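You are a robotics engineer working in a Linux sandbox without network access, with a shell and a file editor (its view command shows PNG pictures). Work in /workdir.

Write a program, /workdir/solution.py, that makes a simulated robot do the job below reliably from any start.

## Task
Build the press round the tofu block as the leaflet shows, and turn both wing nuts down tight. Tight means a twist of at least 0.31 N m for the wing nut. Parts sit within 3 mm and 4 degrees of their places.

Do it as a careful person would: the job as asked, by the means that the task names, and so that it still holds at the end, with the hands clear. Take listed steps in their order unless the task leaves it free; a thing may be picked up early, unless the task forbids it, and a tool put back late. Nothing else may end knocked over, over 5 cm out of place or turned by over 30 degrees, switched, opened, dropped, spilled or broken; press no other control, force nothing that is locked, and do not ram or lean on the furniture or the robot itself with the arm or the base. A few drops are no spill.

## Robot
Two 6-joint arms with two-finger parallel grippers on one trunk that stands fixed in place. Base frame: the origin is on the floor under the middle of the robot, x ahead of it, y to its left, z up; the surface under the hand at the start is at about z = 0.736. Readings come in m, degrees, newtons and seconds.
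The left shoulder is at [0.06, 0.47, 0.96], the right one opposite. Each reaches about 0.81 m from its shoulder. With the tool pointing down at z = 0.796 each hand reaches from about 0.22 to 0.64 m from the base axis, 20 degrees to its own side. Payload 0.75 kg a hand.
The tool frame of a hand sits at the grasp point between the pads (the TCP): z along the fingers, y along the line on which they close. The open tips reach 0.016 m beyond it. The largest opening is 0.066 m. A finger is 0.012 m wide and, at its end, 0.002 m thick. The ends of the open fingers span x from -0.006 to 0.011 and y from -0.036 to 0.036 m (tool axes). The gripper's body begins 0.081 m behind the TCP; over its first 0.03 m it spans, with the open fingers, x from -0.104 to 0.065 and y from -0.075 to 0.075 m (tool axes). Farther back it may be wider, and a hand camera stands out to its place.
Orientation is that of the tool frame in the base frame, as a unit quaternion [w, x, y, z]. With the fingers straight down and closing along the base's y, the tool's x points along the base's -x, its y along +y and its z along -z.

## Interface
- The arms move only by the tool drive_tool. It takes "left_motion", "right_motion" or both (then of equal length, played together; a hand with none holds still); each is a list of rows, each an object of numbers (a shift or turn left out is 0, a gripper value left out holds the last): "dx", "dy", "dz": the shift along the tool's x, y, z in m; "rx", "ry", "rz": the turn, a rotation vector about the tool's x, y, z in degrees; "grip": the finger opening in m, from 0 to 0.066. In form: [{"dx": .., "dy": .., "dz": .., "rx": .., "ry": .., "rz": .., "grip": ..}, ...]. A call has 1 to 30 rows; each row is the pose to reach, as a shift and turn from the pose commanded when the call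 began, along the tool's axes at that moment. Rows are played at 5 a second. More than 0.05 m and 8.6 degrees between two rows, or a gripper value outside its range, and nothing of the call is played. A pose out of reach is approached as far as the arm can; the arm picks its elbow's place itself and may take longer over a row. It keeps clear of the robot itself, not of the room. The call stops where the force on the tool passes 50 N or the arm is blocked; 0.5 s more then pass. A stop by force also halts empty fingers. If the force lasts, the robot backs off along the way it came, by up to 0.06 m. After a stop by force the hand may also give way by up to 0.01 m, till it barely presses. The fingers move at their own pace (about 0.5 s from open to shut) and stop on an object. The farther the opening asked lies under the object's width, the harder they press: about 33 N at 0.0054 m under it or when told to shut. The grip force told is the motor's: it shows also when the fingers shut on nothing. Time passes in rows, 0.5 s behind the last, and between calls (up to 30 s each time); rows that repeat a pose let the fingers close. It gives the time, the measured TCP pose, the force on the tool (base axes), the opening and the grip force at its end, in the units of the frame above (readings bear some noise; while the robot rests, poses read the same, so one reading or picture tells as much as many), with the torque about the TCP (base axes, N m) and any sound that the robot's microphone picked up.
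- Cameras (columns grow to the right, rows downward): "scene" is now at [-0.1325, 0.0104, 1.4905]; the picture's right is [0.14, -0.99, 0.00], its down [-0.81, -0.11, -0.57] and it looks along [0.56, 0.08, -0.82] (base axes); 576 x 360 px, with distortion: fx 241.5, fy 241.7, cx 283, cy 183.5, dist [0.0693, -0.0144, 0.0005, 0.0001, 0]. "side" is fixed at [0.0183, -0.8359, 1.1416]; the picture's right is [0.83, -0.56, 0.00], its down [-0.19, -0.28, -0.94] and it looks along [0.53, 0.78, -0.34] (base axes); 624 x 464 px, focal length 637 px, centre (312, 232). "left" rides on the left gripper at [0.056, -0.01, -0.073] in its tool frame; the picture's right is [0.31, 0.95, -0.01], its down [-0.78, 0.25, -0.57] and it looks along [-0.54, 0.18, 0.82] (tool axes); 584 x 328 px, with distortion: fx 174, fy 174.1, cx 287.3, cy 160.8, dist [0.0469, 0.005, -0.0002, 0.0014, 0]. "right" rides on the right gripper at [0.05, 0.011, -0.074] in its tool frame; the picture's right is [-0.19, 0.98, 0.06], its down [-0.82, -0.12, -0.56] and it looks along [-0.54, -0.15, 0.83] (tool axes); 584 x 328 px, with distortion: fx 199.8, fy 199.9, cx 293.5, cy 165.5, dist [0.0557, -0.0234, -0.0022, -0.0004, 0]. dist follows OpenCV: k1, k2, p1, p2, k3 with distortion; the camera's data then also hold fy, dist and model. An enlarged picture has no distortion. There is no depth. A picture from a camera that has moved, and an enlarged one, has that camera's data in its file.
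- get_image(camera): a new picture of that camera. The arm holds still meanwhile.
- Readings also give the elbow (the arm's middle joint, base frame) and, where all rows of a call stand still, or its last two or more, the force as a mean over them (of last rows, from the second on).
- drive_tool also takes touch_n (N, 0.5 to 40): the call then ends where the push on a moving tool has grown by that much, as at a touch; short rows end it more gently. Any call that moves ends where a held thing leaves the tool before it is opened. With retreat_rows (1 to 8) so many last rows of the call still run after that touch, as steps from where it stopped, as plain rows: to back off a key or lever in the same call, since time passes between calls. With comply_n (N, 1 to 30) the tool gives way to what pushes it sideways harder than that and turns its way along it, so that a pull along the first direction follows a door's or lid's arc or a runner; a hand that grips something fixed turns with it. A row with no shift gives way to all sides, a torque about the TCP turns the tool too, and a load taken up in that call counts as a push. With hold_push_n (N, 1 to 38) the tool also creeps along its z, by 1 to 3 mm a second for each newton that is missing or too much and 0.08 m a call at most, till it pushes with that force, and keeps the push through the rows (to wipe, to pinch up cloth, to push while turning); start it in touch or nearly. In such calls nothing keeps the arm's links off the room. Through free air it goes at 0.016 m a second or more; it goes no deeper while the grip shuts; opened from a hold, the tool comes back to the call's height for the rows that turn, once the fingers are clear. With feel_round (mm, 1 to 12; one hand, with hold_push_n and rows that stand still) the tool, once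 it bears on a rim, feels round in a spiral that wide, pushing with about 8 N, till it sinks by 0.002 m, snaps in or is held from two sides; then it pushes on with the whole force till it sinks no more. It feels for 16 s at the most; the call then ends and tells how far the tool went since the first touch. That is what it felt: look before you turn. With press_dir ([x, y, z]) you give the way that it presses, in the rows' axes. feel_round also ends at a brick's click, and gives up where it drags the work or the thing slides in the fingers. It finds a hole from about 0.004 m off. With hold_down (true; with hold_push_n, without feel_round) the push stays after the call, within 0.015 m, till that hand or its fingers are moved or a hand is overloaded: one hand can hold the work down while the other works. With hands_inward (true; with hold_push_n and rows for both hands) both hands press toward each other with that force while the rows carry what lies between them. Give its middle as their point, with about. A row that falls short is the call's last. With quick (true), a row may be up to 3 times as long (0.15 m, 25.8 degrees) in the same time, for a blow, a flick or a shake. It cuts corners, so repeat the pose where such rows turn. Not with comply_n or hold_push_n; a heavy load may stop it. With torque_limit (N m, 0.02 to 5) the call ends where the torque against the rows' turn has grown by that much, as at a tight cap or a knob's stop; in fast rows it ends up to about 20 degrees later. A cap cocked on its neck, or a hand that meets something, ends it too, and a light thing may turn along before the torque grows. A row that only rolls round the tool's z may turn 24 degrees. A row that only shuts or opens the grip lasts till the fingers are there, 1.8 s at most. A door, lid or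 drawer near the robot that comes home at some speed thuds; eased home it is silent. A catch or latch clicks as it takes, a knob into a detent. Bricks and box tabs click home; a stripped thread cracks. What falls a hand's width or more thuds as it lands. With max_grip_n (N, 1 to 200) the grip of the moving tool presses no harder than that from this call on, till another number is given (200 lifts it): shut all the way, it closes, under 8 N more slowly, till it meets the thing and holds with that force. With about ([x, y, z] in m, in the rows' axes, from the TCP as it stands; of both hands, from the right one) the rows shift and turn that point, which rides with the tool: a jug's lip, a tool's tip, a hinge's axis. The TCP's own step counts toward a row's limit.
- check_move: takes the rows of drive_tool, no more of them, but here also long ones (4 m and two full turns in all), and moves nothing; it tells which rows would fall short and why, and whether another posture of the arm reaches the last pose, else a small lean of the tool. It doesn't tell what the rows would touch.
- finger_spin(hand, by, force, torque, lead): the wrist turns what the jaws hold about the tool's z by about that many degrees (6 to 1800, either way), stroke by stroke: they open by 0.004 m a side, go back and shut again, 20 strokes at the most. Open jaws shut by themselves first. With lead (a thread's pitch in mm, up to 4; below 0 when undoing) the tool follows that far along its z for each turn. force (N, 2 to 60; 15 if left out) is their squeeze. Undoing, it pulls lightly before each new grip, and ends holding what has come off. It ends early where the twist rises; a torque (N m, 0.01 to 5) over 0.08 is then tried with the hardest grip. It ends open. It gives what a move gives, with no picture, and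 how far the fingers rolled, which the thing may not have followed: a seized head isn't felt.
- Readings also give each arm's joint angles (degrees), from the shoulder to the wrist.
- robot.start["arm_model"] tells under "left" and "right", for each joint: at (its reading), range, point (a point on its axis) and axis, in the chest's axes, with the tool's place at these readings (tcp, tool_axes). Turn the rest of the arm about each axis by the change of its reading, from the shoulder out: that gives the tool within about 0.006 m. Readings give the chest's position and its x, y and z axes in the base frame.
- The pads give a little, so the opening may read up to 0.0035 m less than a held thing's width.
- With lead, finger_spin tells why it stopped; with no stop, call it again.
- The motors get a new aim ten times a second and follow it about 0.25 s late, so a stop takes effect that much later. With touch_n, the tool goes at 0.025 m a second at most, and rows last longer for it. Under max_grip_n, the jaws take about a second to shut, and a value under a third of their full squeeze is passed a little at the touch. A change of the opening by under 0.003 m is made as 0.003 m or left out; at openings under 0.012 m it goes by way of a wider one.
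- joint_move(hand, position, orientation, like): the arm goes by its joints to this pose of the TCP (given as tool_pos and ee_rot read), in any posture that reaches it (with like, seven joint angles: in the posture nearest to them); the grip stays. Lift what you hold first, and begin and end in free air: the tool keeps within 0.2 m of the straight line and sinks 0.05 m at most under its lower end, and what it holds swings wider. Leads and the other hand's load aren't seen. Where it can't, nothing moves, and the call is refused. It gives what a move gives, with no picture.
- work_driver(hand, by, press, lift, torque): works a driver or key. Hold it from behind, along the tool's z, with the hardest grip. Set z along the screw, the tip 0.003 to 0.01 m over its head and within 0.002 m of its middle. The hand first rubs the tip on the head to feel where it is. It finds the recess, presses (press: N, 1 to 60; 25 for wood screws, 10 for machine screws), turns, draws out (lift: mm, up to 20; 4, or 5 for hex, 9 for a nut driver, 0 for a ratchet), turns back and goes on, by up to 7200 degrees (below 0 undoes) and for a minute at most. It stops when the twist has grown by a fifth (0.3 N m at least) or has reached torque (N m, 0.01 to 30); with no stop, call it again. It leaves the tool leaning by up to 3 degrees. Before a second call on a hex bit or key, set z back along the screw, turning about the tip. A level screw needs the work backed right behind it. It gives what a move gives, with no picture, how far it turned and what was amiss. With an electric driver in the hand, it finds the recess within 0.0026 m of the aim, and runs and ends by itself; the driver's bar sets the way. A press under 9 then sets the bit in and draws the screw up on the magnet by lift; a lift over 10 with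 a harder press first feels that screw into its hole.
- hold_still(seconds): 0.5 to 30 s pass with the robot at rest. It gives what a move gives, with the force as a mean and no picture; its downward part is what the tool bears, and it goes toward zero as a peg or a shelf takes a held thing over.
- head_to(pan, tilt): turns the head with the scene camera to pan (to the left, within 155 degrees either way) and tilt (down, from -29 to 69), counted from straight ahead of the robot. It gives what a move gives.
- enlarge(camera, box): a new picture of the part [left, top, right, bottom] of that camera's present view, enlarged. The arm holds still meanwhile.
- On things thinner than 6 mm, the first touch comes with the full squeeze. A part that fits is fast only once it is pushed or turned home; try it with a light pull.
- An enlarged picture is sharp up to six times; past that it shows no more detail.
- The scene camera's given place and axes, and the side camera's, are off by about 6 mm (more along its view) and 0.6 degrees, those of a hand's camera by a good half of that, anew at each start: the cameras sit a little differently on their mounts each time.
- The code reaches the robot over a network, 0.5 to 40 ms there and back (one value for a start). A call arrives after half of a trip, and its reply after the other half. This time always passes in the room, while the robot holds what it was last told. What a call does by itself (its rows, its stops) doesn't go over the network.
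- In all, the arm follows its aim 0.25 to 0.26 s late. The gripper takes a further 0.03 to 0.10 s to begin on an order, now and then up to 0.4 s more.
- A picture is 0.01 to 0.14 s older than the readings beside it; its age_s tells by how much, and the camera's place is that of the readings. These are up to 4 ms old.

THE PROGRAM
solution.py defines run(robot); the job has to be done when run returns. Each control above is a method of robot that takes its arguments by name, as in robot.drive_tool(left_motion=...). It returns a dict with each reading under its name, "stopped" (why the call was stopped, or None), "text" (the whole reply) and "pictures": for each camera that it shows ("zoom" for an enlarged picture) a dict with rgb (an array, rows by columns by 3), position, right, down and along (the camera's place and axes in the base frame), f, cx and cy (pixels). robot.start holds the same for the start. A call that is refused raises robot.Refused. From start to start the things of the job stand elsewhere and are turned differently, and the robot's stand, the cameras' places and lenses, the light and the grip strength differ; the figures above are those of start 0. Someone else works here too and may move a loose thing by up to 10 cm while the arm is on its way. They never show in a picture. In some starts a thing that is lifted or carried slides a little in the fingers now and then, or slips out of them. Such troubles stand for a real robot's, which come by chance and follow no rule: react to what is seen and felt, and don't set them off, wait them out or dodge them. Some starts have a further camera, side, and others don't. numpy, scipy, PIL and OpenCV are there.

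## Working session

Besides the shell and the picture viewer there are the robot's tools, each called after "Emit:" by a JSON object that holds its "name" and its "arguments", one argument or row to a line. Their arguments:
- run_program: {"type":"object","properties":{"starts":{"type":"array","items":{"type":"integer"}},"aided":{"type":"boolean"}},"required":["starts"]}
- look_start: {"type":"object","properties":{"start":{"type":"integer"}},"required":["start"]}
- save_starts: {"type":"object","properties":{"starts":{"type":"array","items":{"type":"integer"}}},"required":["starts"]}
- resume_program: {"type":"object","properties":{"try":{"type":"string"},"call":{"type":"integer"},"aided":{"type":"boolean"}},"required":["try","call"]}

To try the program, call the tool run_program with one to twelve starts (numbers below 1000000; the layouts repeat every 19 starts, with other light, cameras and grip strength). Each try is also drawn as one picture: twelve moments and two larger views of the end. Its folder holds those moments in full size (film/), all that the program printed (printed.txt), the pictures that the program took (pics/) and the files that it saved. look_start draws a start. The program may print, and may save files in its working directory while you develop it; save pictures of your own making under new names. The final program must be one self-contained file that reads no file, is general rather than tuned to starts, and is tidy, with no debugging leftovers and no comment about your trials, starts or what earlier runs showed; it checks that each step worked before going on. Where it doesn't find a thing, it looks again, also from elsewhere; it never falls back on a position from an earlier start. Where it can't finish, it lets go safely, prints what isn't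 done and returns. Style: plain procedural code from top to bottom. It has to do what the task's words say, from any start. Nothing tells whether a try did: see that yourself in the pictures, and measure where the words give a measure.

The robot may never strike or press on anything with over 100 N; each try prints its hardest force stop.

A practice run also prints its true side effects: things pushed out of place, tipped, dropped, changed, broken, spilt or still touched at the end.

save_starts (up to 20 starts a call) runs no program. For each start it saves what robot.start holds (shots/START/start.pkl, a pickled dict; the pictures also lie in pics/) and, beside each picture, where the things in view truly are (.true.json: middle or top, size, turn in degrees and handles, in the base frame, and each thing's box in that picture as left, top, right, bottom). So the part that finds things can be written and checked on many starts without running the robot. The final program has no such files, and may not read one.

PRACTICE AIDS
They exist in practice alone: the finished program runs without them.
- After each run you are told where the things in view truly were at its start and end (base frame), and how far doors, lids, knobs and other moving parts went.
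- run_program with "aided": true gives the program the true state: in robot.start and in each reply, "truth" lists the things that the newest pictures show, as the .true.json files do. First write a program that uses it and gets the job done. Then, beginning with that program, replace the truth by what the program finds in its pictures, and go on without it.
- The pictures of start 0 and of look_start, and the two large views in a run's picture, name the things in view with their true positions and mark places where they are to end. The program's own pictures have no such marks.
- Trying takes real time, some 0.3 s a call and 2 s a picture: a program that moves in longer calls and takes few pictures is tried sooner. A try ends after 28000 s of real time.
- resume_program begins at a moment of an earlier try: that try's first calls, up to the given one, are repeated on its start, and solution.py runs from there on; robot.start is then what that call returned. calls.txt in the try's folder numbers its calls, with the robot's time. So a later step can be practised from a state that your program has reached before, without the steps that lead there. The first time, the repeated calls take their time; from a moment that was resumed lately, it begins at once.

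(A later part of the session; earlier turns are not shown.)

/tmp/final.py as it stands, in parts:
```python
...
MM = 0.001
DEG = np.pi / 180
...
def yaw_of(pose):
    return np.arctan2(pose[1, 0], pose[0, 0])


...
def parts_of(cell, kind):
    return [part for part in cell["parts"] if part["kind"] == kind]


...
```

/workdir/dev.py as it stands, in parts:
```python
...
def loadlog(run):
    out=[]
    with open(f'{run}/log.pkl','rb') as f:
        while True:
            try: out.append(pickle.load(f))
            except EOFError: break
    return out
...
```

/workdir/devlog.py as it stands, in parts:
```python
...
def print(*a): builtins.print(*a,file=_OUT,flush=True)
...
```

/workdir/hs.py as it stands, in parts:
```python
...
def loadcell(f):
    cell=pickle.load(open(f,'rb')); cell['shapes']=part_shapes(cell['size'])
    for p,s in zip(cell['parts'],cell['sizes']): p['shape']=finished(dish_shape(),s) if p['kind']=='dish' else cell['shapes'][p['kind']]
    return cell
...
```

```bash
cd /workdir && cat src/f_motion.py src/n_run.py s2.py
```

```text
# ---------------------------------------------------------------- moving the arms
# A joint comes to rest short of its command, by an amount that depends on the way it went. The command leads by that.

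SIDES = ("left", "right")
OPEN, HOVER = 0.066, 0.035
WEIGHTS = {"tofu": 2.5, "plate": 0.8, "bar": 0.8, "wide side": 0.5, "wide end": 0.3, "narrow side": 0.25}


def new_arm(start, side):
    model = start["arm_model"][side]
    chest = shift(start["chest position"])
    chest[:3, :3] = np.transpose(start["chest axes"])
    tool = shift(model["tcp"])
    tool[:3, :3] = Rotation.from_matrix(np.transpose(model["tool_axes"])).as_matrix()
    arm = dict(side=side, shoulder=carry_points(chest, model["point"][1]), error=0 * ERROR_SPREAD,
               doubt=np.diag(ERROR_SPREAD ** 2), mount=inverse(chest @ tool) @ camera_pose(start["pictures"][side]),
               grey=table_grey(start["pictures"][side]), learned=np.zeros((2, 6)), grip=OPEN, held=None)
    note_readings(arm, start)
    return arm


def note_readings(arm, reply):
    side = arm["side"]
    arm["angles"] = reply[side + "_joint angles"]
    sense = -1 if side == "left" else 1
    joints = np.delete(arm["angles"], 2) * [sense, 1, 1, sense, 1, sense] * DEG
    frames = arm_frames(arm, joints)
    place = frames[-1, :3, 3]
    rates = np.cross(np.einsum("nij,nj->ni", frames[:-1, :3, :3], JOINT_AXES), place - frames[:-1, :3, 3]).T
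    arm["joints"] = joints + np.linalg.pinv(rates) @ (reply[side + "_tool_pos"] - place)
    arm["opening"] = reply[side + "_width"]
    arm["twist"] = float(frames[-1, :3, 2] @ reply[side + "_ft_torque"])


def leads(arm, joints):
    """By how much the command must lead each joint when it falls (first row) and when it grows (second row)."""
    forearm = FOREARM * np.sin(joints[1] + joints[2])
    radius = UPPER_ARM * np.sin(joints[1] + UPPER_ARM_LEAN) + forearm
    usual = [[-0.3, -4.2 * radius, -3.3 * forearm, -0.07, -0.3, -0.2], [0.3, -0.45, -0.1, 0.07, -0.15, 0.2]]
    weight = WEIGHTS.get(arm["held"]["kind"], 0) if arm["held"] else 0
    return (usual - 0.4 * weight * np.r_[0, radius, forearm, 0, 0, 0]) * DEG + arm["learned"]


def take_command(cell, arm):
    """Commands the arm to stay where it is, so that its command is known."""
    arm["command"] = arm["joints"] + leads(arm, arm["joints"]).mean(0)
    pose = arm_frames(arm, arm["command"])[-1]
    orientation = np.roll(Rotation.from_matrix(pose[:3, :3]).as_quat(), 1)
    try:
        note_readings(arm, cell["robot"].joint_move(hand=arm["side"], position=pose[:3, 3].tolist(),
                                                    orientation=orientation.tolist(), like=arm["angles"]))
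    except cell["robot"].Refused:
        arm["command"] = arm["joints"]


def play(cell, tracks, **options):
    """Plays rows of joint commands, given as (arm, rows) for one arm or both. Rows that are too long are split."""
    tracks = [(arm, np.r_[[arm["command"]], commands]) for arm, commands in tracks]
    marks = np.r_[0, np.cumsum(np.ceil(np.max([row_counts(arm, commands, 0.048) for arm, commands in tracks], 0)))]
    for first in range(1, int(marks[-1]) + 1, 30):
        motions = {}
        for arm, commands in tracks:
            origin = inverse(arm_frames(arm, arm["command"])[-1])
            motions[arm["side"] + "_motion"] = rows = []
            for command in interpolate(np.arange(first, marks[-1] + 1)[:30], marks, commands):
                step = origin @ arm_frames(arm, command)[-1]
                values = np.r_[step[:3, 3], turn_vector(step) / DEG, arm["grip"]]
                rows.append(dict(zip(("dx", "dy", "dz", "rx", "ry", "rz", "grip"), values.tolist())))
                arm["command"] = command
        reply = cell["robot"].drive_tool(**motions, **options)
        for arm in cell["arms"]:
            note_readings(arm, reply)
        if reply["stopped"] or "out of reach" in reply["text"]:
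            for arm in cell["arms"]:
                take_command(cell, arm)
            raise Failed(reply["stopped"] or "a hand could not reach its aim")


def row_counts(arm, path, pace):
    """How many rows each leg of a joint path takes at so many metres a row. A hand that only rolls may go faster."""
    poses = [arm_frames(arm, joints)[-1] for joints in path]
    steps = np.array([difference(a, b) for a, b in zip(poses, poses[1:])])
    fastest = 7.5 * DEG + 0.2 * pace if np.ptp(path[:, :5], axis=0).any() else 20 * DEG
    turns = np.linalg.norm(steps[:, 3:], axis=1) / min(fastest, pace / 0.12)
    return np.maximum(np.linalg.norm(steps[:, :3], axis=1) / pace, turns) + 1e-6


def follow(cell, paths, pace, learn=True):
    """Moves through joint readings, given as (arm, path) for one arm or both, easing in and out."""
    legs = len(paths[0][1])
    marks = np.linspace(0, legs, legs * int(np.ceil(16 / legs)) + 1)
    fine = [interpolate(marks, np.arange(legs + 1), np.r_[[arm["joints"]], path]) for arm, path in paths]
    counts = np.max([row_counts(arm, path, pace) for (arm, _), path in zip(paths, fine)], 0)
    rows = int(counts.sum() + 3)
    speeds = np.minimum(np.minimum(np.arange(rows), np.arange(rows)[::-1]) + 1, 3)
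    progress = np.r_[0, np.cumsum(speeds)] / speeds.sum() * counts.sum()
    tracks, ways = [], []
    for (arm, _), path in zip(paths, fine):
        aims = interpolate(progress, np.r_[0, np.cumsum(counts)], path)
        commands, way = [arm["command"]], np.zeros(6)
        for before, aim in zip(aims, aims[1:]):
            way = np.where(abs(aim - before) > 1e-7, np.sign(aim - before), way)
            commands.append(np.where(way == 0, commands[-1], aim + np.choose(way > 0, leads(arm, aim))))
        tracks.append((arm, commands[1:] + commands[-1:] * 2))
        ways.append(way)
    play(cell, tracks)
    if learn:
        for (arm, _), path, way in zip(paths, fine, ways):
            short = np.clip(path[-1] - arm["joints"], -DEG, DEG) * (way != 0)
            gain = 0.3 + np.r_[0.4, 0.4, 0.3, 0, 0, 0.15] * [way < 0, way > 0]
            arm["learned"] = np.clip(arm["learned"] + gain * short, -2 * DEG, 2 * DEG)


def straight_path(arm, goal):
    pose = hand_pose(arm)
    path = joints_for(arm, np.array([between(pose, goal, share) for share in np.linspace(0, 1, 9)[1:]]))
    path[:, 5] = np.unwrap(np.r_[arm["joints"][5], path[:, 5]])[1:]
    return np.clip(path, LOWEST - 0.7 * DEG, HIGHEST + 0.7 * DEG)


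def move_straight(cell, arm, goal, pace):
    follow(cell, [(arm, straight_path(arm, goal))], pace)


def rise(cell, arm):
    move_straight(cell, arm, shift(Z * HOVER) @ hand_pose(arm), 8 * MM)


def set_grip(cell, arm, opening, force=200):
    """Moves the fingers. A gentle squeeze is built up slowly, which takes some seconds."""
    arm["grip"] = float(np.clip(opening, 0, OPEN))
    for limit in [5] * 4 + [force] * 3 if force < 15 else [force]:
        play(cell, [(arm, [arm["command"]] * 4)], max_grip_n=limit)
        print('      grip', arm["opening"] / MM, cell["robot"].last[arm["side"] + "_gripper_force"]) if force < 15 else None


def weighed_misses(pose, goal, points):
    """How far points that ride with the tool are from their goals; height and slant count less than the rest."""
    shifts = (carry_points(goal, points) - carry_points(pose, points)) * [1, 1, 0.3]
    return np.r_[shifts.ravel() / np.sqrt(len(points)), 0.02 * difference(pose, goal)[3:]]


def step_to(cell, arm, goal, points, in_air=True, press=0.0):
    """A short, exact move of points that ride with the tool. Stiff joints stay still where the wrist can make up.

    press is how much farther down the shoulder alone is sent. A stiff joint that sticks is eased, lest it slip later.
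    """
    joints = joints_for(arm, goal)
    joints[5] = arm["joints"][5] + wrap(joints[5] - arm["joints"][5])
    limited = np.clip(joints, LOWEST - 0.7 * DEG, HIGHEST + 0.7 * DEG)
    still = abs(limited - arm["joints"]) < np.r_[(0.15, 0, 0.7) if in_air else (0.4, 0, 1.9), 0, 0, 0] * DEG
    free = ~still & (limited == joints)
    joints = np.where(still, arm["joints"], limited)
    misses = [weighed_misses(true_pose(arm, joints + 1e-5 * way), goal, points) for way in np.eye(7, 6)]
    joints[free] += np.linalg.lstsq((misses[6] - np.array(misses[:6])[free]).T / 1e-5, misses[6])[0]
    joints[1] += press / length((goal[:3, 3] - arm["shoulder"])[:2])
    if abs(joints[1] - arm["joints"][1]) < 0.07 * DEG:
        joints[1] = arm["joints"][1]
    follow(cell, [(arm, [joints])], 4 * MM, in_air)
    stuck = (joints - arm["joints"]) * ~still * [1, 0, 1, 0, 0, 0]
    if not in_air and abs(stuck).max() > 0.3 * DEG:
        play(cell, [(arm, [arm["command"] - stuck])])


def level_misses(arm, goal, points, change=0):
    return (carry_points(goal, points) - carry_points(true_pose(arm, arm["joints"] + change), points))[:, :2]


def steer(cell, arm, goal, points, keep, radius=0.0):
    """Brings points that ride with the tool over their goals by the wrist alone, by way of a circle if it has a radius.

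    keep is the share of the joints' strain that is kept up against friction. With none, the wrist goes slack while
    the arm presses on.
    """
    misses = np.array([level_misses(arm, goal, points, 1e-5 * way).ravel() for way in np.eye(7, 6)[3:]])
    circle = np.r_[ring_ways(10 if radius else 1) * radius, np.zeros((2, 3))][:, :2]
    changes = (misses[3] + np.tile(circle, len(points))) @ np.linalg.pinv((misses[3] - misses[:3]) / 1e-5, 0.05)
    strain = np.clip(arm["command"] - arm["joints"], -DEG, DEG)
    eased = arm["joints"] + keep * strain + (1 - keep) * leads(arm, arm["joints"]).mean(0)
    play(cell, [(arm, np.r_[(eased if keep else arm["command"])[:3], eased[3:]] + np.c_[0 * changes, changes])])


def centre(cell, arm, goal, points, tolerance, keep):
    for _ in range(8):
        print('      centre', difference(goal, hand_pose(arm)) / U6, '%.1f' % (np.linalg.norm(level_misses(arm, goal, points), axis=1).max() / MM))
        if np.linalg.norm(level_misses(arm, goal, points), axis=1).max() < tolerance:
            return
        steer(cell, arm, goal, points, keep)


def height_over(arm, goal, points):
    return (carry_points(hand_pose(arm), points) - carry_points(goal, points))[:, 2].mean()


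def line_up(cell, arm, goal, points, tolerance, in_air=True):
    for _ in range(3):
        step_to(cell, arm, goal, points, in_air)
        if -1.5 * MM < height_over(arm, goal, points) < 2.5 * MM:
            break
    centre(cell, arm, goal, points, tolerance, 0.5)


def sink(cell, arm, goal, points, lowest_height=0.5 * MM):
    """Goes down till the points are that high over their goals or meet a light resistance. Gives their height."""
    wanted = height = height_over(arm, goal, points)
    while height > lowest_height and height - wanted < 3 * MM:
        wanted, likely = min(wanted, height + 1.2 * MM) - 2.2 * MM, height - 1.2 * MM
        step_to(cell, arm, shift(Z * likely) @ goal, points, False, likely - wanted)
        height = height_over(arm, goal, points)
        print('      sink %.1f' % (wanted / MM), difference(goal, hand_pose(arm)) / U6)
    return height


# ---------------------------------------------------------------- the whole job

def dish_offset(cell):
    """How far the dish was slid and turned, as a share of what is allowed."""
    offsets = [offset_from(dish["pose"], dish["home"]) for dish in parts_of(cell, "dish") if "home" in dish]
    return max((max(length(offset[:2]) / 0.05, abs(offset[5]) / (30 * DEG)) for offset in offsets), default=0)


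def return_dish(cell):
    cell["dish moves"] += 1
    review(cell)
    find_dish(cell, parts_of(cell, "dish")[0]["pose"])
    dish = parts_of(cell, "dish")[0]
    home = turned_like(dish["home"], dish["pose"])
    x, y, yaw = combinations(*[(-1, -0.5, 0, 0.5, 1)] * 3)
    spots = np.array([twist(offset, home[:3, 3]) @ home for offset in np.c_[x, y, 0 * x, np.outer(yaw, Z) * 12] * 0.02])
    costs = np.where(gaps(dish["shape"], spots, obstacles(cell, dish)) > 4 * MM, x ** 2 + y ** 2 + yaw ** 2, np.inf)
    plan = staging_plan(cell, [dish], spots @ inverse(dish["pose"]), costs)
    if not np.isfinite(plan["cost"]):
        raise Failed("the dish can't be put back")
    print('DISH', plan['cost'], gd(plan['grip']), difference(plan['spot'], home) / U6)
    stage(cell, plan)


def steps_left(cell):
    """What is not done yet, in its order."""
    done = {"survey": cell["fixtures"], "base": cell["pulled"], **{kind: not free_places(cell, kind) for kind in STEPS},
            "dish": dish_offset(cell) < 0.72 or cell["dish moves"] > 2,
            "tightening": sum(nut["resisted"] > 1 for nut in built_nuts(cell)) == 2}
    return [step for step in done if not done[step]]


def do_step(cell, step, failures):
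    if step == "survey":
        survey(cell, (0, 12, -12)[failures % 3])
    elif step == "base":
        pull_base(cell)
    elif step == "dish":
        return_dish(cell)
    elif step == "tightening":
        tighten_nuts(cell)
    else:
        build_in(cell, step)


def free_hand(cell, arm):
    """Stands the load somewhere safe if there still is one, and opens the fingers."""
    part = arm["held"]
    lifted = part and length((part["pose"] - arm["taken_from"])[:3, 3]) > 4 * MM
    if lifted and not among(part, cell["built"]) and part["kind"] != "dish":
        set_grip(cell, arm, 0, grip_force(cell, part))
        if arm["opening"] < 2 * MM:
            arm["held"] = None
        else:
            move_straight(cell, arm, shift(Z * 0.02) @ hand_pose(arm), 5 * MM)
            see_load(cell, arm, 3)
            put_away(cell, arm, part["pose"])
    if any(length(centre_of(nut) - hand_pose(arm)[:3, 3]) < 0.025 for nut in built_nuts(cell)):
        set_grip(cell, arm, OPEN)
        rise(cell, arm)
    elif arm["held"] or arm["grip"] == 0:
        let_go(cell, arm)


def recover(cell):
    """Frees the hands and looks at everything anew. The part that was last handled is searched for afresh."""
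    for arm in cell["arms"]:
        free_hand(cell, arm)
    for part, pose in cell.pop("last grips", ()):
        cell["failed grips"].append((part["kind"], pose))
        if part["kind"] != "dish" and not among(part, cell["built"]):
            forget_part(cell, part)
    review(cell)
    inspect(cell)


def withdraw(cell, arm):
    """Frees the hand and takes it away from the work."""
    for _ in range(3):
        try:
            free_hand(cell, arm)
            park(cell, *(other for other in cell["arms"] if other is not arm))
            return
        except (Failed, cell["robot"].Refused) as trouble:
            print(f"Trouble in letting go: {trouble}.")


def report(cell):
    faults = steps_left(cell) + [f"the {part['kind']} is {astray(cell, part, 0) / MM:.0f} mm off its place"
                                 for part in cell["built"] if astray(cell, part, 0) > 3 * MM]
    faults += ["the dish is not back in its place"] * int(dish_offset(cell) > 1)
    print(f"Not done: {', '.join(faults)}." if faults else "The press is built and both nuts are tight.")


def new_cell(robot):
    """All that is known about the robot and the things on the table."""
    return {"robot": robot, "arms": [new_arm(robot.start, side) for side in SIDES], "parts": [], "built": [],
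            "fixtures": [], "failed grips": [], "pulled": False, "rebuilt": False, "dish moves": 0}


def run(robot):
    """Does step after step. Where one fails, it frees the hands, looks at everything anew and goes on from there."""
    cell, failures = new_cell(robot), 0
    for _ in range(70):
        try:
            if failures and "survey" not in steps_left(cell):
                recover(cell)
            do_step(cell, steps_left(cell)[0], failures)
            failures = 0
        except (Failed, robot.Refused) as trouble:
            print(f"Trouble: {trouble}.")
            failures += 1
        if failures > 5 or not steps_left(cell):
            break
    for arm in cell["arms"]:
        withdraw(cell, arm)
    report(cell)


T0=time.time(); _do_step=do_step; _run=run
def do_step(cell,*a):
    if a[0]=="narrow side":
        while dish_offset(cell)>0.72 and cell["dish moves"]<3: return_dish(cell); say('dish offset %.2f'%dish_offset(cell))
        raise RuntimeError("dev stop")
    _do_step(cell,*a); save(cell)
def run(robot):
    import traceback
    ROB[0]=Log(robot)
    try: _run(ROB[0]); truth(CELL[0],say)
    except Exception as e: print(traceback.format_exc()); say('EXC',repr(e)[:200])
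    T=[l for l in open('out.txt') if l.startswith(('Trouble','Not done','The press'))]
    say('built',len(CELL[0]['built']),'real %.0f'%(time.time()-T0),*[l.strip()[:70] for l in T[-7:]])
```

```bash
cd /workdir && cat o.sh && W=170 ./o.sh 048_start29 | head -90; cat hs.py mc.py
```

```text
# o.sh run_start [from-pattern-call] : condensed out.txt
sed -e 's/views [0-9. ]*hand \[[^]]*\]//' -e 's/  */ /g' -e 's/\[ /[/g' -e 's/\. / /g' -e 's/np.True_/slide/;s/np.False_/carry/;s/array//' runs/$1/out.txt | cut -c1-${W:-170}
 search wide side [('0.89', ([652., 191., 736.])), ('0.58', array([827., -157., 736.]))]
 review
 dish [0.76, 0.7, 0.67, 0.86, 0.8, 0.79, 0.65, 0.56, 0.78, 0.52, 0.78, 0.81]
 TRUE yaw -98.0
 checkpoint 35
 [38] look base m 0.91/502 moved [-0 0 0 0 0 0.]
 [43] look base m 0.95/450 moved [0.3 0 0 0 0 -0.1]
 [52] look base m 0.96/445 moved [-0.3 -0.8 0 0 0 0.3]
 TRUE yaw -90.0
 checkpoint 53
 INSPECT
PLAN dish 12.3 right at [-28 41 7.] tilt 24 lean -22 w3 o13 (slide, ([-99.8, 8.1, 0 , 0 , 0 , -45 ]))
 [61] look dish m 0.71/128 moved [-1.2 0.8 0 0 0 -0.7]
 [61] look dish m 0.75/128 moved [1.4 -0.2 0 0 0 -4.1]
 [61] look dish m 0.48/88 moved [-3.7 -0.4 0 0 0 2.1]
 [61] look dish m 0.39/114 moved [-1.3 0.1 0 0 0 -7.3]
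 centre [0.6 -1.9 -0.3 -0.2 0.2 -0.1] 2.0
 centre [1.1 0.6 1.1 0.7 0.3 -0.5] 1.3
 sink 2.0 [-0.4 1.7 2.1 0.5 0.3 0.4]
 sink -0.2 [-1.6 -0.2 -1.9 -0.2 0.6 0.4]
 centre [-1.6 -0.2 -1.9 -0.2 0.6 0.4] 1.9
 centre [-0.4 0.1 -0.9 -0.3 0.4 -0 ] 0.5
 pick miss [0.4 -0.1 0.9 0.3 -0.4 0 ] opening 0.3 of 2.97
 opened 26.4
 review tofu 0.70 [0 0 0.] LOST dish 0.70 [0 0 0.]
 near tofu 0.82/328 [683.7 -87.6 25.7] [93.8 0 0 ]
 [91] NEAR tofu [688 -88 757.7] True
 dish [0.06, 0.67, 0.72, 0.67, 0.83, 0.72, 0.78, 0.62, 0.56, 0.52, 0.55, 0.75, 0.81]
PLAN dish 11.0 right at [-27 40 7.] tilt 24 lean -22 w3 o13 (slide, ([-97.9, 8.4, 0 , 0 , 0 , -45 ]))
 [97] look dish m 0.72/109 moved [-0.8 0.9 0 0 0 1 ]
 [97] look dish m 0.74/118 moved [1.4 -2 0 0 0 -4.3]
 [97] look dish m 0.50/87 moved [-3.3 -0.3 0 0 0 3.7]
 [97] look dish m 0.79/116 moved [1.2 -35.5 0 0 0 -1.8]
 centre [-1.1 -0.2 -1.1 -0.3 0.3 -0.2] 1.2
 sink 2.0 [0.1 -1 1 -0.3 0.1 0.2]
 centre [0.1 -1 1 -0.3 0.1 0.2] 1.1
 pick miss [-0.1 1 -1 0.3 -0.1 -0.2] opening 0.3 of 2.91
 opened 16.299999999999997
 review tofu 0.70 [0 0 0.] LOST dish 0.70 [0 0 0.]
 near tofu 0.82/330 [683.7 -87.6 25.7] [93.7 0 0 ]
 [124] NEAR tofu [688 -88 757.7] True
 dish [0.06, 0.69, 0.71, 0.68, 0.81, 0.73, 0.79, 0.61, 0.56, 0.53, 0.54, 0.75, 0.81]
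PLAN dish 11.5 right at [-27 40 7.] tilt 24 lean -22 w3 o13 (slide, ([-97.9, 8.1, 0 , 0 , 0 , -45 ]))
 [130] look dish m 0.73/107 moved [-1.3 1.2 0 0 0 0.5]
 [130] look dish m 0.73/117 moved [0.9 -2.3 0 0 0 -4.9]
 [130] look dish m 0.45/84 moved [-3.8 -0.5 0 0 0 4.1]
 [130] look dish m 0.43/120 moved [-1.3 0.1 0 0 0 -6.2]
 centre [-0.5 -1.4 0.9 -0.1 0.2 -0.2] 1.6
 centre [2 -0.3 3 0.3 -0.5 -0.4] 2.2
 centre [-0.3 -0.6 2.4 0.1 0.3 -0.3] 0.8
 sink 1.5 [-0.6 0.2 2 0.3 0.1 0 ]
 sink -0.7 [0.3 0.1 2.1 0.3 -0.3 0.1]
 sink -2.9 [0.4 -0.1 0.7 0.5 -0.1 -0.2]
 centre [0.4 -0.1 0.7 0.5 -0.1 -0.2] 0.5
 pick miss [-0.4 0.1 -0.7 -0.5 0.1 0.2] opening 0.0 of 2.91
 opened 16.0
 review tofu 0.70 [0 0 0.] LOST dish 0.70 [0 0 0.]
 near tofu 0.82/335 [681.4 -87.7 25.7] [93.3 0 0 ]
 [161] NEAR tofu [680 -88 757.7] True
 dish [0.08, 0.78, 0.59, 0.59, 0.78, 0.67, 0.72, 0.56, 0.54, 0.51, 0.51, 0.51, 0.76]
PLAN dish 11.5 right at [-27 40 7.] tilt 24 lean -22 w3 o13 (slide, ([-98.5, 9.7, 0 , 0 , 0 , -45 ]))
 [167] look dish m 0.65/116 moved [-4.4 -3.9 0 0 0 2.1]
 [167] look dish m 0.73/123 moved [-2.3 -1.8 0 0 0 -1.5]
 [167] look dish m 0.52/81 moved [-1.2 -0 0 0 0 -1.8]
 [167] look dish m 0.73/119 moved [0 -31.4 0 0 0 -2.8]
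 centre [0.4 -1.2 -1.3 -0.1 0.3 -0.4] 1.3
 sink 2.2 [-0.5 -0.2 3.3 0 0.3 0.3]
 sink -0.0 [-0.9 -0.3 0.5 -0 0.3 0.2]
 centre [-0.9 -0.3 0.5 -0 0.3 0.2] 1.1
 pick miss [0.9 0.3 -0.5 0 -0.3 -0.2] opening 0.0 of 2.91
 opened 26.0
 review tofu 0.70 [0 0 0.] LOST dish 0.70 [0 0 0.]
 near tofu 0.82/324 [681.3 -87.7 25.7] [93.4 0 0 ]
 [196] NEAR tofu [680 -88 757.7] True
 dish [0.08, 0.57, 0.6, 0.53, 0.78, 0.67, 0.7, 0.57, 0.53, 0.5, 0.52, 0.51, 0.75]
PLAN dish 11.5 right at [-27 40 7.] tilt 24 lean -22 w3 o13 (slide, ([-98.6, 9.6, 0 , 0 , 0 , -45 ]))
 [202] look dish m 0.73/124 moved [-1.6 0.2 0 0 0 -1.7]
 [202] look dish m 0.66/123 moved [-1.6 0.2 0 0 0 -1.9]
 [202] look dish m 0.51/85 moved [-4.9 -0.3 0 0 0 2.2]
 [202] look dish m 0.75/116 moved [-0.5 -31 0 0 0 -3 ]
 centre [1.9 0.1 1.6 -0.1 -0.5 -0.4] 2.1
 centre [0.3 -0.2 0.5 -0.2 0 -0.6] 0.5
 sink 1.4 [-0.2 -0.8 1.1 -0.5 0.1 -0.4]
 centre [-0.2 -0.8 1.1 -0.5 0.1 -0.4] 1.0
 pick miss [0.2 0.8 -1.1 0.5 -0.1 0.4] opening 0.0 of 2.91
 opened 26.0
 review tofu 0.70 [0 0 0.] LOST dish 0.70 [0 0 0.]
 near tofu 0.82/327 [681.4 -87.7 25.7] [93.4 0 0 ]
 [231] NEAR tofu [680 -88 757.7] True
 dish [0.06, 0.57, 0.57, 0.52, 0.66, 0.67, 0.71, 0.57, 0.54, 0.51, 0.52, 0.51, 0.75]
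# hs.py glob : nut start heights: truth vs hand cameras vs head camera
import sys,re,glob,pickle,os
from dev import loadlog,loadpic,picfiles
exec(''.join(open(f).read() for f in sorted(glob.glob('/workdir/src/*.py'))))
z=lambda t:(t['foot_top_z'][0]+t['foot_top_z'][1]+t['centre'][2])/3*1e3
def loadcell(f):
    cell=pickle.load(open(f,'rb')); cell['shapes']=part_shapes(cell['size'])
    for p,s in zip(cell['parts'],cell['sizes']): p['shape']=finished(dish_shape(),s) if p['kind']=='dish' else cell['shapes'][p['kind']]
    return cell
if __name__=='__main__':
  E=[]
  for run in sorted(glob.glob('runs/'+sys.argv[1])):
    lines=open(run+'/out.txt').read().split('\n'); k=[i for i,l in enumerate(lines) if l.startswith('  STROKE')]
    if not k: continue
    n0=[int(l.split()[1]) for l in lines[:k[0]] if 'checkpoint' in l][-1]; cell=loadcell(run+'/cell%03d.pkl'%n0); size=cell['size']*1e3
    LL=loadlog(run); L={r['n']:r for n,kw,r in LL}; K={r['n']:(n,kw) for n,kw,r in LL}; nuts=built_nuts(cell); tr=[[],[]]; own=[[],[]]
    for l in lines:
        m=re.match(r'\s+\[(\d+)\] look',l)
        if m: n=int(m[1])
        if l.startswith('  STROKE') and 'twirl' in l:
            w=l.split(); T=sum((L[i].get('truth') or [] for i in range(n,n-7,-1)),[]); b=[t for t in T if t['name']=='press base'][0]
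            for j,nut in enumerate(nuts):
                t=[t for t in T if t['name']=='wing nut' and (t['centre'][1]>b['centre'][1])==(nut['arm']['side']=='left')]
                if t: tr[j].append(z(t[0])-z(b)+69*size-137.9*size+1.25*int(w[5+j])/360)
                own[j].append(float(w[2+j].strip('*'))+1.25*int(w[5+j])/360)
    c=[i for i in (range(n0,0,-1) if '037' in run else range(n0+1,n0+9)) if K[i][0]=='enlarge' and K[i][1]['camera']=='scene'][0]
    f=picfiles(run,LL)[c]; pic=loadpic(f)
    for a in cell['arms']: a['joints']=parked_joints(a)
    v=[make_view(pic,cell['scene']['grey'],cell['scene']['pose'],arm_bodies(cell),cell['parts'])]; press=press_parts(cell)
    globals()['press_view']=lambda c:v[0]; measure_press(cell)
    for nut in nuts: nut['pose']=level_pose(np.r_[place_pose(cell,nut['place'])[:2,3],nut['pose'][2,3]],yaw_of(nut['pose']))
    fr=[freedom([cell['base']]+nuts,cell['base']['pose'][:3,3],[MM,MM,0,0,0,DEG])]+[freedom([p],p['pose'][:3,3],[0,0,2*MM,0,0,4*DEG]) for p in nuts]
    fit(v,[cell['base']]+nuts,fr,cell['built'][:-2])
    hd=[nut_height(cell,n)/MM+1.25*n['turned']/2/np.pi for n in nuts]; s=1 if nuts[0]['arm']['side']=='right' else -1
    e=[s*(np.mean(x[0])-np.mean(x[1])) for x in (tr,own,hd)]; E.append(e)
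    st=' '.join('%.1f'%(float(l.split()[1])-ROD_TIP*size) if 'start' in l else '|' for l in lines if l.startswith(('   start','   PULL')))
    print(run[5:].replace('_start','/').ljust(8),'true %.2f %.2f'%tuple(np.mean(t)-ROD_TIP*size for t in tr),'diff true %5.2f hand %5.2f head %5.2f'%tuple(e),nuts[0]['arm']['side'][0],st[-70:])
  E=np.array(E); print('err mean',(E[:,1:]-E[:,:1]).mean(0),'sd',(E[:,1:]-E[:,:1]).std(0))
# mc.py : Monte Carlo of tofu/dish placements for the planner
from hs import *
import time
np.set_printoptions(suppress=True, linewidth=200, precision=0)
def gd(g):
    P=g['pose']; z=P[:3,2]; return 'at %s tilt %.0f lean %.0f'%((carry_points(P,[.0027,0,.016])/MM).round(),np.arctan2(z[0],-z[2])/DEG,np.arcsin(z[1])/DEG)
def show(p):
    if not np.isfinite(p['cost']): return 'NONE'
    return '%s %.1f %s '%(p['part']['kind'],p['cost'],p['arm']['side'])+(gd(p['grip'])+(' to %s'%(p['spot'][:2,3]/MM) if 'spot' in p else '') if 'grip' in p else 'DRAG at %s slant %.0f by %s'%(carry_points(inverse(p['part']['pose'])@p['tool'],FINGERTIP)/MM,np.arccos(-p['tool'][2,2])/DEG,p['drag'][:2,3]/MM))
def back(c,dish,home):
    x, y, yaw = combinations(*[(-1, -0.5, 0, 0.5, 1)] * 3); home=turned_like(home,dish['pose'])
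    spots = np.array([twist(offset, home[:3, 3]) @ home for offset in np.c_[x, y, 0 * x, np.outer(yaw, Z) * 12] * 0.02])
    return staging_plan(c,[dish],spots@inverse(dish['pose']),x**2+y**2+yaw**2)
if __name__=='__main__':
    R=np.random.default_rng(int(sys.argv[1]))
    for k in range(int(sys.argv[2])):
        c=loadcell(['runs/047_start29/cell053.pkl','runs/047_start32/cell070.pkl'][k%2]); t=parts_of(c,'tofu')[0]; d=parts_of(c,'dish')[0]
        while k>1:
            d['pose']=level_pose((R.uniform(.64,.73),R.uniform(-.13,.04),TABLE),R.uniform(62,118)*DEG); off=np.r_[R.uniform(-14,14),R.uniform(-14,14),4]
            t['pose']=d['pose']@level_pose(off*MM,R.uniform(-6,6)*DEG)
            if gaps(t['shape'],[shift(Z*MM)@t['pose']],[d])[0]>0 and gaps(d["shape"],[d["pose"]],obstacles(c,t,d))[0]>0.005 and np.hypot(t["pose"][0,3]-.066,abs(t["pose"][1,3]+.005)-.47)<.765: break
        t0=time.time(); p=plan_transfer(c,t,aims_for(c,'tofu')); t1=time.time()
        s='%s yaw %.0f in dish %s: %s (%.0fs)'%(t['pose'][:2,3]/MM,yaw_of(t['pose'])/DEG,(inverse(d['pose'])@t['pose'])[:2,3]/MM,show(p),t1-t0)
        home=d['pose']; d['pose']=p['spot'] if 'spot' in p else level_pose((.52,-.06,TABLE),60*DEG); c['parts']=[c['base'],d]
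        print(s,'| back',show(back(c,d,home))[5:],'(%.0fs)'%(time.time()-t1),flush=True)
```

```bash
cd /workdir && W=170 ./o.sh 048_start67 | head -70; sed -n 1,200p src/k_build.py | grep -n "def build_in" ; sed -n '/^def build_in/,/^def /p' src/k_build.py; sed -n '/^def dish_shape/,/^def /p' src/b_shapes.py; sed -n '/^def gripper_shape/,/^def /p' src/b_shapes.py
```

```text
 search wide side [('0.88', ([642., 178., 736.])), ('0.47', array([589., 161., 736.]))]
 review
 dish [0.7, 0.51, 0.49, 0.52, 0.48, 0.66, 0.48, 0.37, 0.55, 0.48, 0.54, 0.79]
 TRUE yaw -98.0
 checkpoint 35
 [38] look base m 0.84/455 moved [-0.1 0.1 0 0 0 0 ]
 [38] look base m 0.84/455 moved [-0.1 0.1 0 0 0 0 ]
 [38] look base m 0.84/454 moved [5.1 34.7 0 0 0 0 ]
 [38] look base m 0.84/455 moved [-5.2 -34.5 0 0 0 0 ]
 [43] look base m 0.93/446 moved [0.3 -0.1 0 0 0 -0.2]
 [52] look base m 0.94/438 moved [-0.4 0.9 0 0 0 0.7]
 TRUE yaw -89.0
 checkpoint 53
 INSPECT
PLAN dish 9.8 right at [0 42 8.] tilt 24 lean -22 w3 o13 (slide, ([-114.8, -31 , 0 , 0 , 0 , -45 ]))
 [61] look dish m 0.77/101 moved [1.3 0.2 0 0 0 1.3]
 [61] look dish m 0.77/98 moved [1.4 -0.7 0 0 0 1 ]
 [61] look dish m 0.54/60 moved [1.4 -0.3 0 0 0 1.3]
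 [61] look dish m 0.32/117 moved [0.4 -1.8 0 0 0 -5.9]
 centre [1.3 0.1 1.4 -0.3 0.1 -0.5] 1.3
 sink 5.5 [-1.4 -0.5 2.6 -0.4 0.2 0.3]
 sink 1.5 [-0.8 0.2 -1 0.2 0.2 0 ]
 centre [-0.8 0.2 -1 0.2 0.2 0 ] 0.9
 pick miss [0.8 -0.2 1 -0.2 -0.2 -0 ] opening 0.0 of 3.0300000000000007
 opened 25.8
 review tofu 0.70 [0 0 0.] LOST dish 0.70 [0 0 0.]
 near tofu 0.85/396 [674.1 -96.4 25.6] [93 0 0.]
 [89] NEAR tofu [676 -96 757.6] True
 dish [0.0, 0.7, 0.68, 0.68, 0.51, 0.77, 0.65, 0.5, 0.38, 0.49, 0.46, 0.53, 0.54]
PLAN dish 10.3 right at [-28 41 7.] tilt 24 lean -22 w3 o13 (slide, ([-114.9, -31.2, 0 , 0 , 0 , -45 ]))
 [95] look dish m 0.75/123 moved [0.6 -0.9 0 0 0 0.7]
 [95] look dish m 0.78/123 moved [0.6 -0.9 0 0 0 0.7]
 [95] look dish m 0.41/89 moved [-1.9 -0.2 0 0 0 3.4]
 [95] look dish m 0.70/120 moved [2.3 -33.9 0 0 0 -1.4]
 centre [0.8 1.3 0.7 -0.1 -0.5 0 ] 1.5
 centre [1.9 1.4 1.6 0 -0.9 0.1] 2.6
 centre [-0.6 0.1 -0.2 -0.5 -0.2 0.5] 0.6
 centre [-1.3 0.1 0.4 -0.3 0.3 -0 ] 1.4
 centre [1.3 -0.3 2.1 -0.5 -0.4 -0.1] 1.5
 centre [0.9 0.3 2.3 -0.2 -0.1 -0.3] 1.0
 pick miss [-0.9 -0.3 -2.3 0.2 0.1 0.3] opening 0.0 of 2.97
 opened 25.8
 review tofu 0.70 [0 0 0.] LOST dish 0.70 [0 0 0.]
 near tofu 0.86/396 [674.2 -96.4 25.6] [93.1 0 0 ]
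 [125] NEAR tofu [676 -96 757.6] True
 dish [0.0, 0.69, 0.66, 0.67, 0.71, 0.71, 0.7, 0.5, 0.53, 0.45, 0.46, 0.54, 0.44]
PLAN dish 10.2 right at [-27 40 7.] tilt 24 lean -22 w3 o13 (slide, ([-116.2, -30.8, 0 , 0 , 0 , -45 ]))
 [131] look dish m 0.72/120 moved [-0.3 -0.7 0 0 0 1.9]
 [131] look dish m 0.72/119 moved [-0.9 -0.9 0 0 0 2.7]
 [131] look dish m 0.47/92 moved [-2.4 -0 0 0 0 4.4]
 [131] look dish m 0.73/113 moved [1.5 -30.7 0 0 0 -0.3]
 centre [0.3 -2.4 -1 -0.1 0.2 0.1] 2.4
 centre [0.2 -0.4 -0.3 0.7 0.4 -0.3] 0.3
 sink 0.7 [-0.8 -1.3 -0.5 0.1 0.2 0.2]
 centre [-0.8 -1.3 -0.5 0.1 0.2 0.2] 1.5
 centre [1.2 0.5 1.5 0.7 -0.6 0.3] 1.5
 centre [1 0.4 1.1 0.7 -0.5 0.3] 1.3
 centre [1 -0.5 0.7 0.3 -0.5 0.4] 1.2
 pick miss [-1 0.5 -0.7 -0.3 0.5 -0.4] opening 0.0 of 2.91
 opened 16.0
 review tofu 0.70 [0 0 0.] LOST dish 0.70 [0 0 0.]
 near tofu 0.85/400 [674.4 -96.2 25.6] [93.1 0 0 ]
 [161] NEAR tofu [676 -96 757.6] True
 dish [0.0, 0.67, 0.65, 0.65, 0.73, 0.75, 0.68, 0.47, 0.55, 0.53, 0.46, 0.53, 0.54]
PLAN dish 10.3 right at [-27 40 7.] tilt 24 lean -22 w3 o13 (slide, ([-116.5, -31 , 0 , 0 , 0 , -45 ]))
 [167] look dish m 0.69/118 moved [-1.9 -0.6 0 0 0 3.1]
 [167] look dish m 0.64/116 moved [-2.3 -0.8 0 0 0 3.6]
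 [167] look dish m 0.45/91 moved [-2.5 0.2 0 0 0 3.7]
 [167] look dish m 0.68/109 moved [0.8 -31.5 0 0 0 -3.9]
 centre [0.3 1.1 0.6 -0 -0.4 0.1] 1.1
def build_in(cell, kind):
    clear_press(cell)
    straighten(cell)
    park(cell)
    cell["press view"] = press_view(cell)
    for _ in range(7):
        aims = aims_for(cell, kind)
        plan = cheapest(plan_transfer(cell, part, aims) for part in loose_parts(cell) if part["kind"] == kind)
        if not np.isfinite(plan["cost"]):
            raise Failed(f"no {kind} is found where a hand can take it")
        print('PLAN', plan['part']['kind'], '%.1f' % plan['cost'], plan['arm']['side'], gd(plan['grip']) if 'grip' in plan else 'DRAG', (plan['slide'], difference(plan['part']['pose'], plan['spot']) / U6) if 'spot' in plan else '')
        if "drag" in plan:
            drag(cell, plan)
        elif "spot" in plan:
            stage(cell, plan)
        elif fallen(plan["part"]):
            stage(cell, dict(plan, spot=plan["part"]["pose"], slide=False))
        else:
            pick_up(cell, plan["arm"], plan["part"], plan["grip"])
            put_in(cell, plan["arm"], plan["grip"])
            return
    raise Failed(f"the {kind} could not be brought within reach")


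def dish_shape():
    shape = new_shape()
    add_solid(shape, box_corners((-69, -37, 0), (69, 37, DISH_FLOOR)), BLUE)
    for out, along, far, half in ((X, Y, 72.5, 31), (-X, Y, 72.5, 31), (Y, X, 40.5, 63), (-Y, X, 40.5, 63)):
        a, b = out * far + along * half, out * far - along * half
        add_line(shape, a + 8 * Z, b + 8 * Z, out, Z, 1.0, BLUE)
        add_line(shape, a - 2 * out, b - 2 * out, out, -Z, 1.0, BLUE, 0.5)
        add_line(shape, a + 8 * Z - 3 * out, b + 8 * Z - 3 * out, -out, Z, 0.5, BLUE, 0.5)
        add_solid(shape, box_corners(b - 3 * out - 5 * along, a + 5 * along + 8 * Z), BLUE)
    return shape


def tofu_shape(wide):
def gripper_shape(opening, lens):
    """The gripper in its tool frame; lens is the place of its camera. Only the fingers' ends have lines."""
    shape = new_shape()
    sections = ((-2.3, 7.7, 0, 1.6, TIP), (-14.4, 14.2, 3.4, 16.6, -17), (-28, 28, 5, 27, -40), (-27, 27, 6, 27, -50),
                (-20, 20, 6, 27, -72))
    for side in (-1, 1):
        levels = np.array([[(x, side * (opening / MM / 2 + y), z) for x, y in ((x0, y0), (x1, y0), (x1, y1), (x0, y1))]
                           for x0, x1, y0, y1, z in sections])
        tip, upper = levels[:2]
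        faces = unit(np.cross(np.roll(tip, -1, 0) - tip, upper - tip))
        faces *= np.sign(((tip - levels[:2].mean((0, 1))) * faces).sum(1))[:, None]
        for i in range(4):
            add_line(shape, tip[i], upper[i], faces[i - 1], faces[i], 0.1, BLACK)
            add_line(shape, tip[i - 1], tip[i], faces[i - 1], Z, 0.1, BLACK)
        add_solid(shape, np.concatenate(levels[:2]), BLACK)
        add_solid(shape, np.concatenate(levels[1:]), BLACK)
    rail = box_corners((-20, -75, -101), (20, 75, -74))
    flange = box_corners((-21, -75, -101), (21, 75, -96)) + box_corners((-37, -20, -101), (37, 20, -96))
    motor = box_corners((-42, -16, -190), (20, 16, -101))
    bracket = [(x, y, z) for y in (-22, 22)
               for x, z in ((-42, -135), (-42, -116), (-104, -92), (-118, -116), (-76, -140))]
    camera = box_corners(lens / MM - (10, 15, 24), lens / MM + (20, 15, 6))
    for corners in (rail, flange, motor, bracket, camera):
        add_solid(shape, corners, BLACK)
    shape = finished(shape, MM)
    shape["edges"] = distinct_ways(np.r_[shape["along"], [Z]])
    return shape


def gaps(shape, poses, bodies, far=0.03):
```

```bash
cd /workdir && cat devlog.py build.py; ls runs/048_start67 | head -30; grep -n "" runs/048_start67/calls.txt | sed -n 50,75p | cut -c1-150
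```

```text
import pickle, time
np.set_printoptions(suppress=True, linewidth=200, precision=1)
U6=np.r_[[MM]*3,[DEG]*3]
class Log:
    def __init__(s, robot):
        s.robot=robot; s.start=robot.start; s.Refused=robot.Refused; s.n=globals().get('CALL',0); s.last=None
        s.f=open('log.pkl','wb'); s.rec('start',{},robot.start)
    def rec(s,name,kw,r):
        r=dict(r); r['n']=s.n; r['pictures']={k:{a:b for a,b in v.items() if a!='rgb'} for k,v in r.get('pictures',{}).items()}
        pickle.dump((name,kw,r),s.f); s.f.flush()
    def __getattr__(s,name):
        if name.startswith('__'): raise AttributeError(name)
        def f(**kw):
            s.n+=1
            r=getattr(s.robot,name)(**kw); s.rec(name,kw,r)
            if 'time' in r: s.last=r
            if r.get('stopped'): print('  [%d] STOP'%s.n,name,r['stopped'])
            snd=[k+': '+str(v) for k,v in r.items() if 'sound' in k.lower() or 'heard' in k.lower() or 'out of reach' in k]
            if snd: print('  [%d]'%s.n,snd)
            return r
        return f
import zlib, base64, builtins
_OUT=open('out.txt','w')
def print(*a): builtins.print(*a,file=_OUT,flush=True)
def say(*a): print(*a); builtins.print(*a)
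_fit_hand=fit_hand; ROB=[None]; _make_view=make_view
def make_view(picture,grey,pose,*a):
    v=_make_view(picture,grey,pose,*a); v['rgb']=undistorted(picture,pose)[0].clip(0,255).astype(np.uint8); return v
def _overlay(view,bodies,others):
    im=cv2.resize(view['rgb'],None,fx=2,fy=2,interpolation=cv2.INTER_CUBIC)
    s=visible_samples(view,list(bodies),list(others)+view.get('hiding',[]),5)
    for p,c in zip(s['pixel'],s['crease']):
        q=((p+0.5)*2-0.5).round().astype(int)
        im[max(q[1],0):q[1]+2,max(q[0],0):q[0]+2]=(0,255,255) if c else (255,0,255)
    return im
def fit_hand(arm,own,other,bodies,freedoms,others=()):
    P=true_pose(arm,own[0]['joints']); r=_fit_hand(arm,own,other,bodies,freedoms,others)
    if freedoms:
        n=ROB[0].n; t=freedoms[-1]['members'][0]
        for i,v in enumerate(own+other): cv2.imwrite('look%03d_%d.jpg'%(n,i),_overlay(v,bodies,others)[...,::-1])
        print('  [%d] look'%n,t['kind'],'m %.2f/%d'%(t['match'],t['seen']),'views',*['%.2f'%v['match'] for v in own+other],'hand',(difference(P,r[0])/U6).round(1),'moved',(freedoms[-1]['basis']@freedoms[-1]['amount']/U6).round(1))
    return r
KIND={'tofu block':'tofu','narrow side board':'narrow side','wide end board':'wide end','wide side board':'wide side','narrow end board':'narrow end','pressing plate':'plate','cross bar':'bar','press collar':'collar','wing nut':'nut'}
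def truth(cell,out=None):
    if 'truth' not in cell['robot'].start: return
    T=cell['robot'].get_image(camera='scene')['truth']; b=[t for t in T if t['name']=='press base']
    if not b: return
    B=inverse(level_pose(np.r_[b[0]['centre'][:2],b[0]['foot_top_z'][0]],b[0]['yaw']*DEG)); r=[]
    for t in T:
        k=KIND.get(t['name']); p=carry_points(B,np.r_[t['centre'][:2],t['foot_top_z'][0]])
        if k and abs(p[0])<.135 and abs(p[1])<.075:
            d,pl=min((((p-np.array(pl[:3])*cell['size'])/MM,pl) for pl in STEPS[k][0]),key=lambda d:length(d[0])); a=wrap(t['yaw']-b[0]['yaw']-pl[3],180)*(k not in('nut','collar'))
            r.append(''.join(w[0] for w in k.split())+(' %.1f'%length(d) if length(d)<2.3 and abs(a)<3 else ' !(%.1f %.1f %.1f %.0f)'%(*d,a)))
    (out or print)('   TRUE yaw',b[0]['yaw'],*r)
def save(cell):
    truth(cell)
    c={k:v for k,v in cell.items() if k not in('robot','shapes','press view')}; sh=[p.pop('shape') for p in cell['parts']]
    c['sizes']=[s['size'] for s in sh]
    open('cell%03d.pkl'%cell['robot'].n,'wb').write(pickle.dumps(c)); print('  checkpoint',cell['robot'].n)
    for p,s in zip(cell['parts'],sh): p['shape']=s
def reshape(cell):
    cell['shapes']=part_shapes(cell['size'])
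    for p,s in zip(cell['parts'],cell['sizes']): p['shape']=finished(dish_shape(),s) if p['kind']=='dish' else cell['shapes'][p['kind']]
_new_cell=new_cell; CELL=[None]
def new_cell(robot):
    if 'STATE' in globals():
        cell,pics=pickle.loads(zlib.decompress(base64.b64decode(STATE))); cell['robot']=robot; reshape(cell); cell.setdefault('rebuilt',False)
        robot.start=dict(robot.start,pictures={k:dict(v,rgb=np.zeros(v['rgb'],np.uint8)) for k,v in pics.items()})
    else: cell=_new_cell(robot)
    CELL[0]=cell; return cell
def begin(robot):
    robot=ROB[0]=Log(robot); cell=new_cell(robot)
    if not cell['fixtures']: survey(cell,0); save(cell)
    return cell
_tg=tumbled_guesses
def tumbled_guesses(views,shape,middle,known):
    open('near%03d.pkl'%ROB[0].n,'wb').write(zlib.compress(pickle.dumps(([{k:(x.astype(np.float16) if k in('tones','paints') else x) for k,x in v.items()} for v in views],shape,middle,known)),1)); _tg.views=views
    return _tg(views,shape,middle,known)
_fn=find_near
def find_near(cell,kind,spot):
    r=_fn(cell,kind,spot); print('  [%d] NEAR'%ROB[0].n,kind,spot/MM,r)
    if r:
        for i,v in enumerate(_tg.views): cv2.imwrite('near%03d_%d.jpg'%(ROB[0].n,i),_overlay(v,cell['parts'][-1:],cell['parts'][:-1])[...,::-1])
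    return r
def gd(g):
    P=g['pose']; z=P[:3,2]; return 'at %s tilt %.0f lean %.0f w%.0f o%.0f'%((carry_points(P,[.0027,0,.016])/MM).round(),np.arctan2(z[0],-z[2])/DEG,np.arcsin(z[1])/DEG,g['width']/MM,g['opening']/MM)
# build.py [script.py|-] [run_dir call]  -> dev solution.py
import sys,glob,pickle,zlib,base64,json
from dev import loadpic
s=''.join(open(f).read() for f in sorted(glob.glob('/workdir/src/*.py')))+open('/workdir/devlog.py').read()
if len(sys.argv)>2:
    run=sys.argv[2]; cell=pickle.load(open('%s/cell%03d.pkl'%(run,int(sys.argv[3])),'rb')); st=run.split('start')[1].split('_')[0].strip('/')
    first=sorted(glob.glob(f'/workdir/runs/*_start{st}/pics/000_left.png'))[0]
    pics={c:loadpic(first.replace('left',c)) for c in('left','right','scene')}
    for p in pics.values(): p['rgb']=p['rgb'].shape
    s+='CALL=%d\n'%int(sys.argv[3])
    s+='STATE=%r\n'%base64.b64encode(zlib.compress(pickle.dumps((cell,pics))))
if sys.argv[1]!='-': s+=open(sys.argv[1]).read()
open('/workdir/solution.py','w').write(s); compile(s,'s','exec')
calls.txt
cell035.pkl
cell053.pkl
film
film.png
log.pkl
look038_0.jpg
look038_1.jpg
look043_0.jpg
look043_1.jpg
look052_0.jpg
look052_1.jpg
look061_0.jpg
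look061_1.jpg
look095_0.jpg
look095_1.jpg
look131_0.jpg
look131_1.jpg
look167_0.jpg
look167_1.jpg
look203_0.jpg
look203_1.jpg
look237_0.jpg
look237_1.jpg
look271_0.jpg
look271_1.jpg
look317_0.jpg
look317_1.jpg
look352_0.jpg
look352_1.jpg
50:50 122.0 s drive_tool
51:51 122.1 s get_image
52:52 122.1 s enlarge
53:53 122.2 s get_image
54:54 128.4 s drive_tool
55:55 134.2 s drive_tool
56:56 134.3 s enlarge
57:57 134.3 s enlarge
58:58 149.2 s drive_tool
59:59 150.1 s drive_tool
60:60 150.2 s get_image
61:61 150.2 s enlarge
62:62 153.1 s drive_tool
63:63 154.8 s drive_tool
64:64 156.8 s drive_tool
65:65 158.3 s drive_tool
66:66 159.8 s drive_tool
67:67 161.4 s drive_tool
68:68 166.3 s drive_tool
69:69 167.0 s drive_tool
70:70 169.4 s drive_tool
71:71 172.2 s drive_tool
72:72 178.7 s drive_tool
73:73 178.8 s enlarge
74:74 178.8 s enlarge
75:75 178.8 s enlarge
```

```bash
cd /workdir && export PYTHONPATH=$PYTHONPATH:/workdir && cat > /tmp/q.py <<'E'
from hs import *
np.set_printoptions(suppress=True, linewidth=200, precision=1)
for run in ['runs/048_start67','runs/048_start29','runs/048_start48','runs/048_start86']:
    c=loadcell(sorted(glob.glob(run+'/cell*.pkl'))[1])
    LL=loadlog(run)
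    T=[r for n,kw,r in LL if r.get('truth') and r['n']<=56 and any('dish' in t['name'] for t in r['truth'])][-1]['truth']
    print(run,'size',c['size'])
    for t in T:
        if any(k in t['name'] for k in('dish','tofu','base')): print('  ',{k:v for k,v in t.items() if k!='box'})
    for p in [c['base']]+parts_of(c,'tofu')+parts_of(c,'dish'): print('  ',p['kind'],p['pose'][:3,3]/MM,yaw_of(p['pose'])/DEG,p['shape']['size'])
E
python /tmp/q.py
```

```text
Traceback (most recent call last):
  File "/tmp/q.py", line 6, in <module>
    T=[r for n,kw,r in LL if r.get('truth') and r['n']<=56 and any('dish' in t['name'] for t in r['truth'])][-1]['truth']
      ~~~~~~~~~~~~~~~~~~~~~~~~~~~~~~~~~~~~~~~~~~~~~~~~~~~~~~~~~~~~~~~~~~~~~~~~~~~~~~~~~~~~~~~~~~~~~~~~~~~~~~^^^^
IndexError: list index out of range
```

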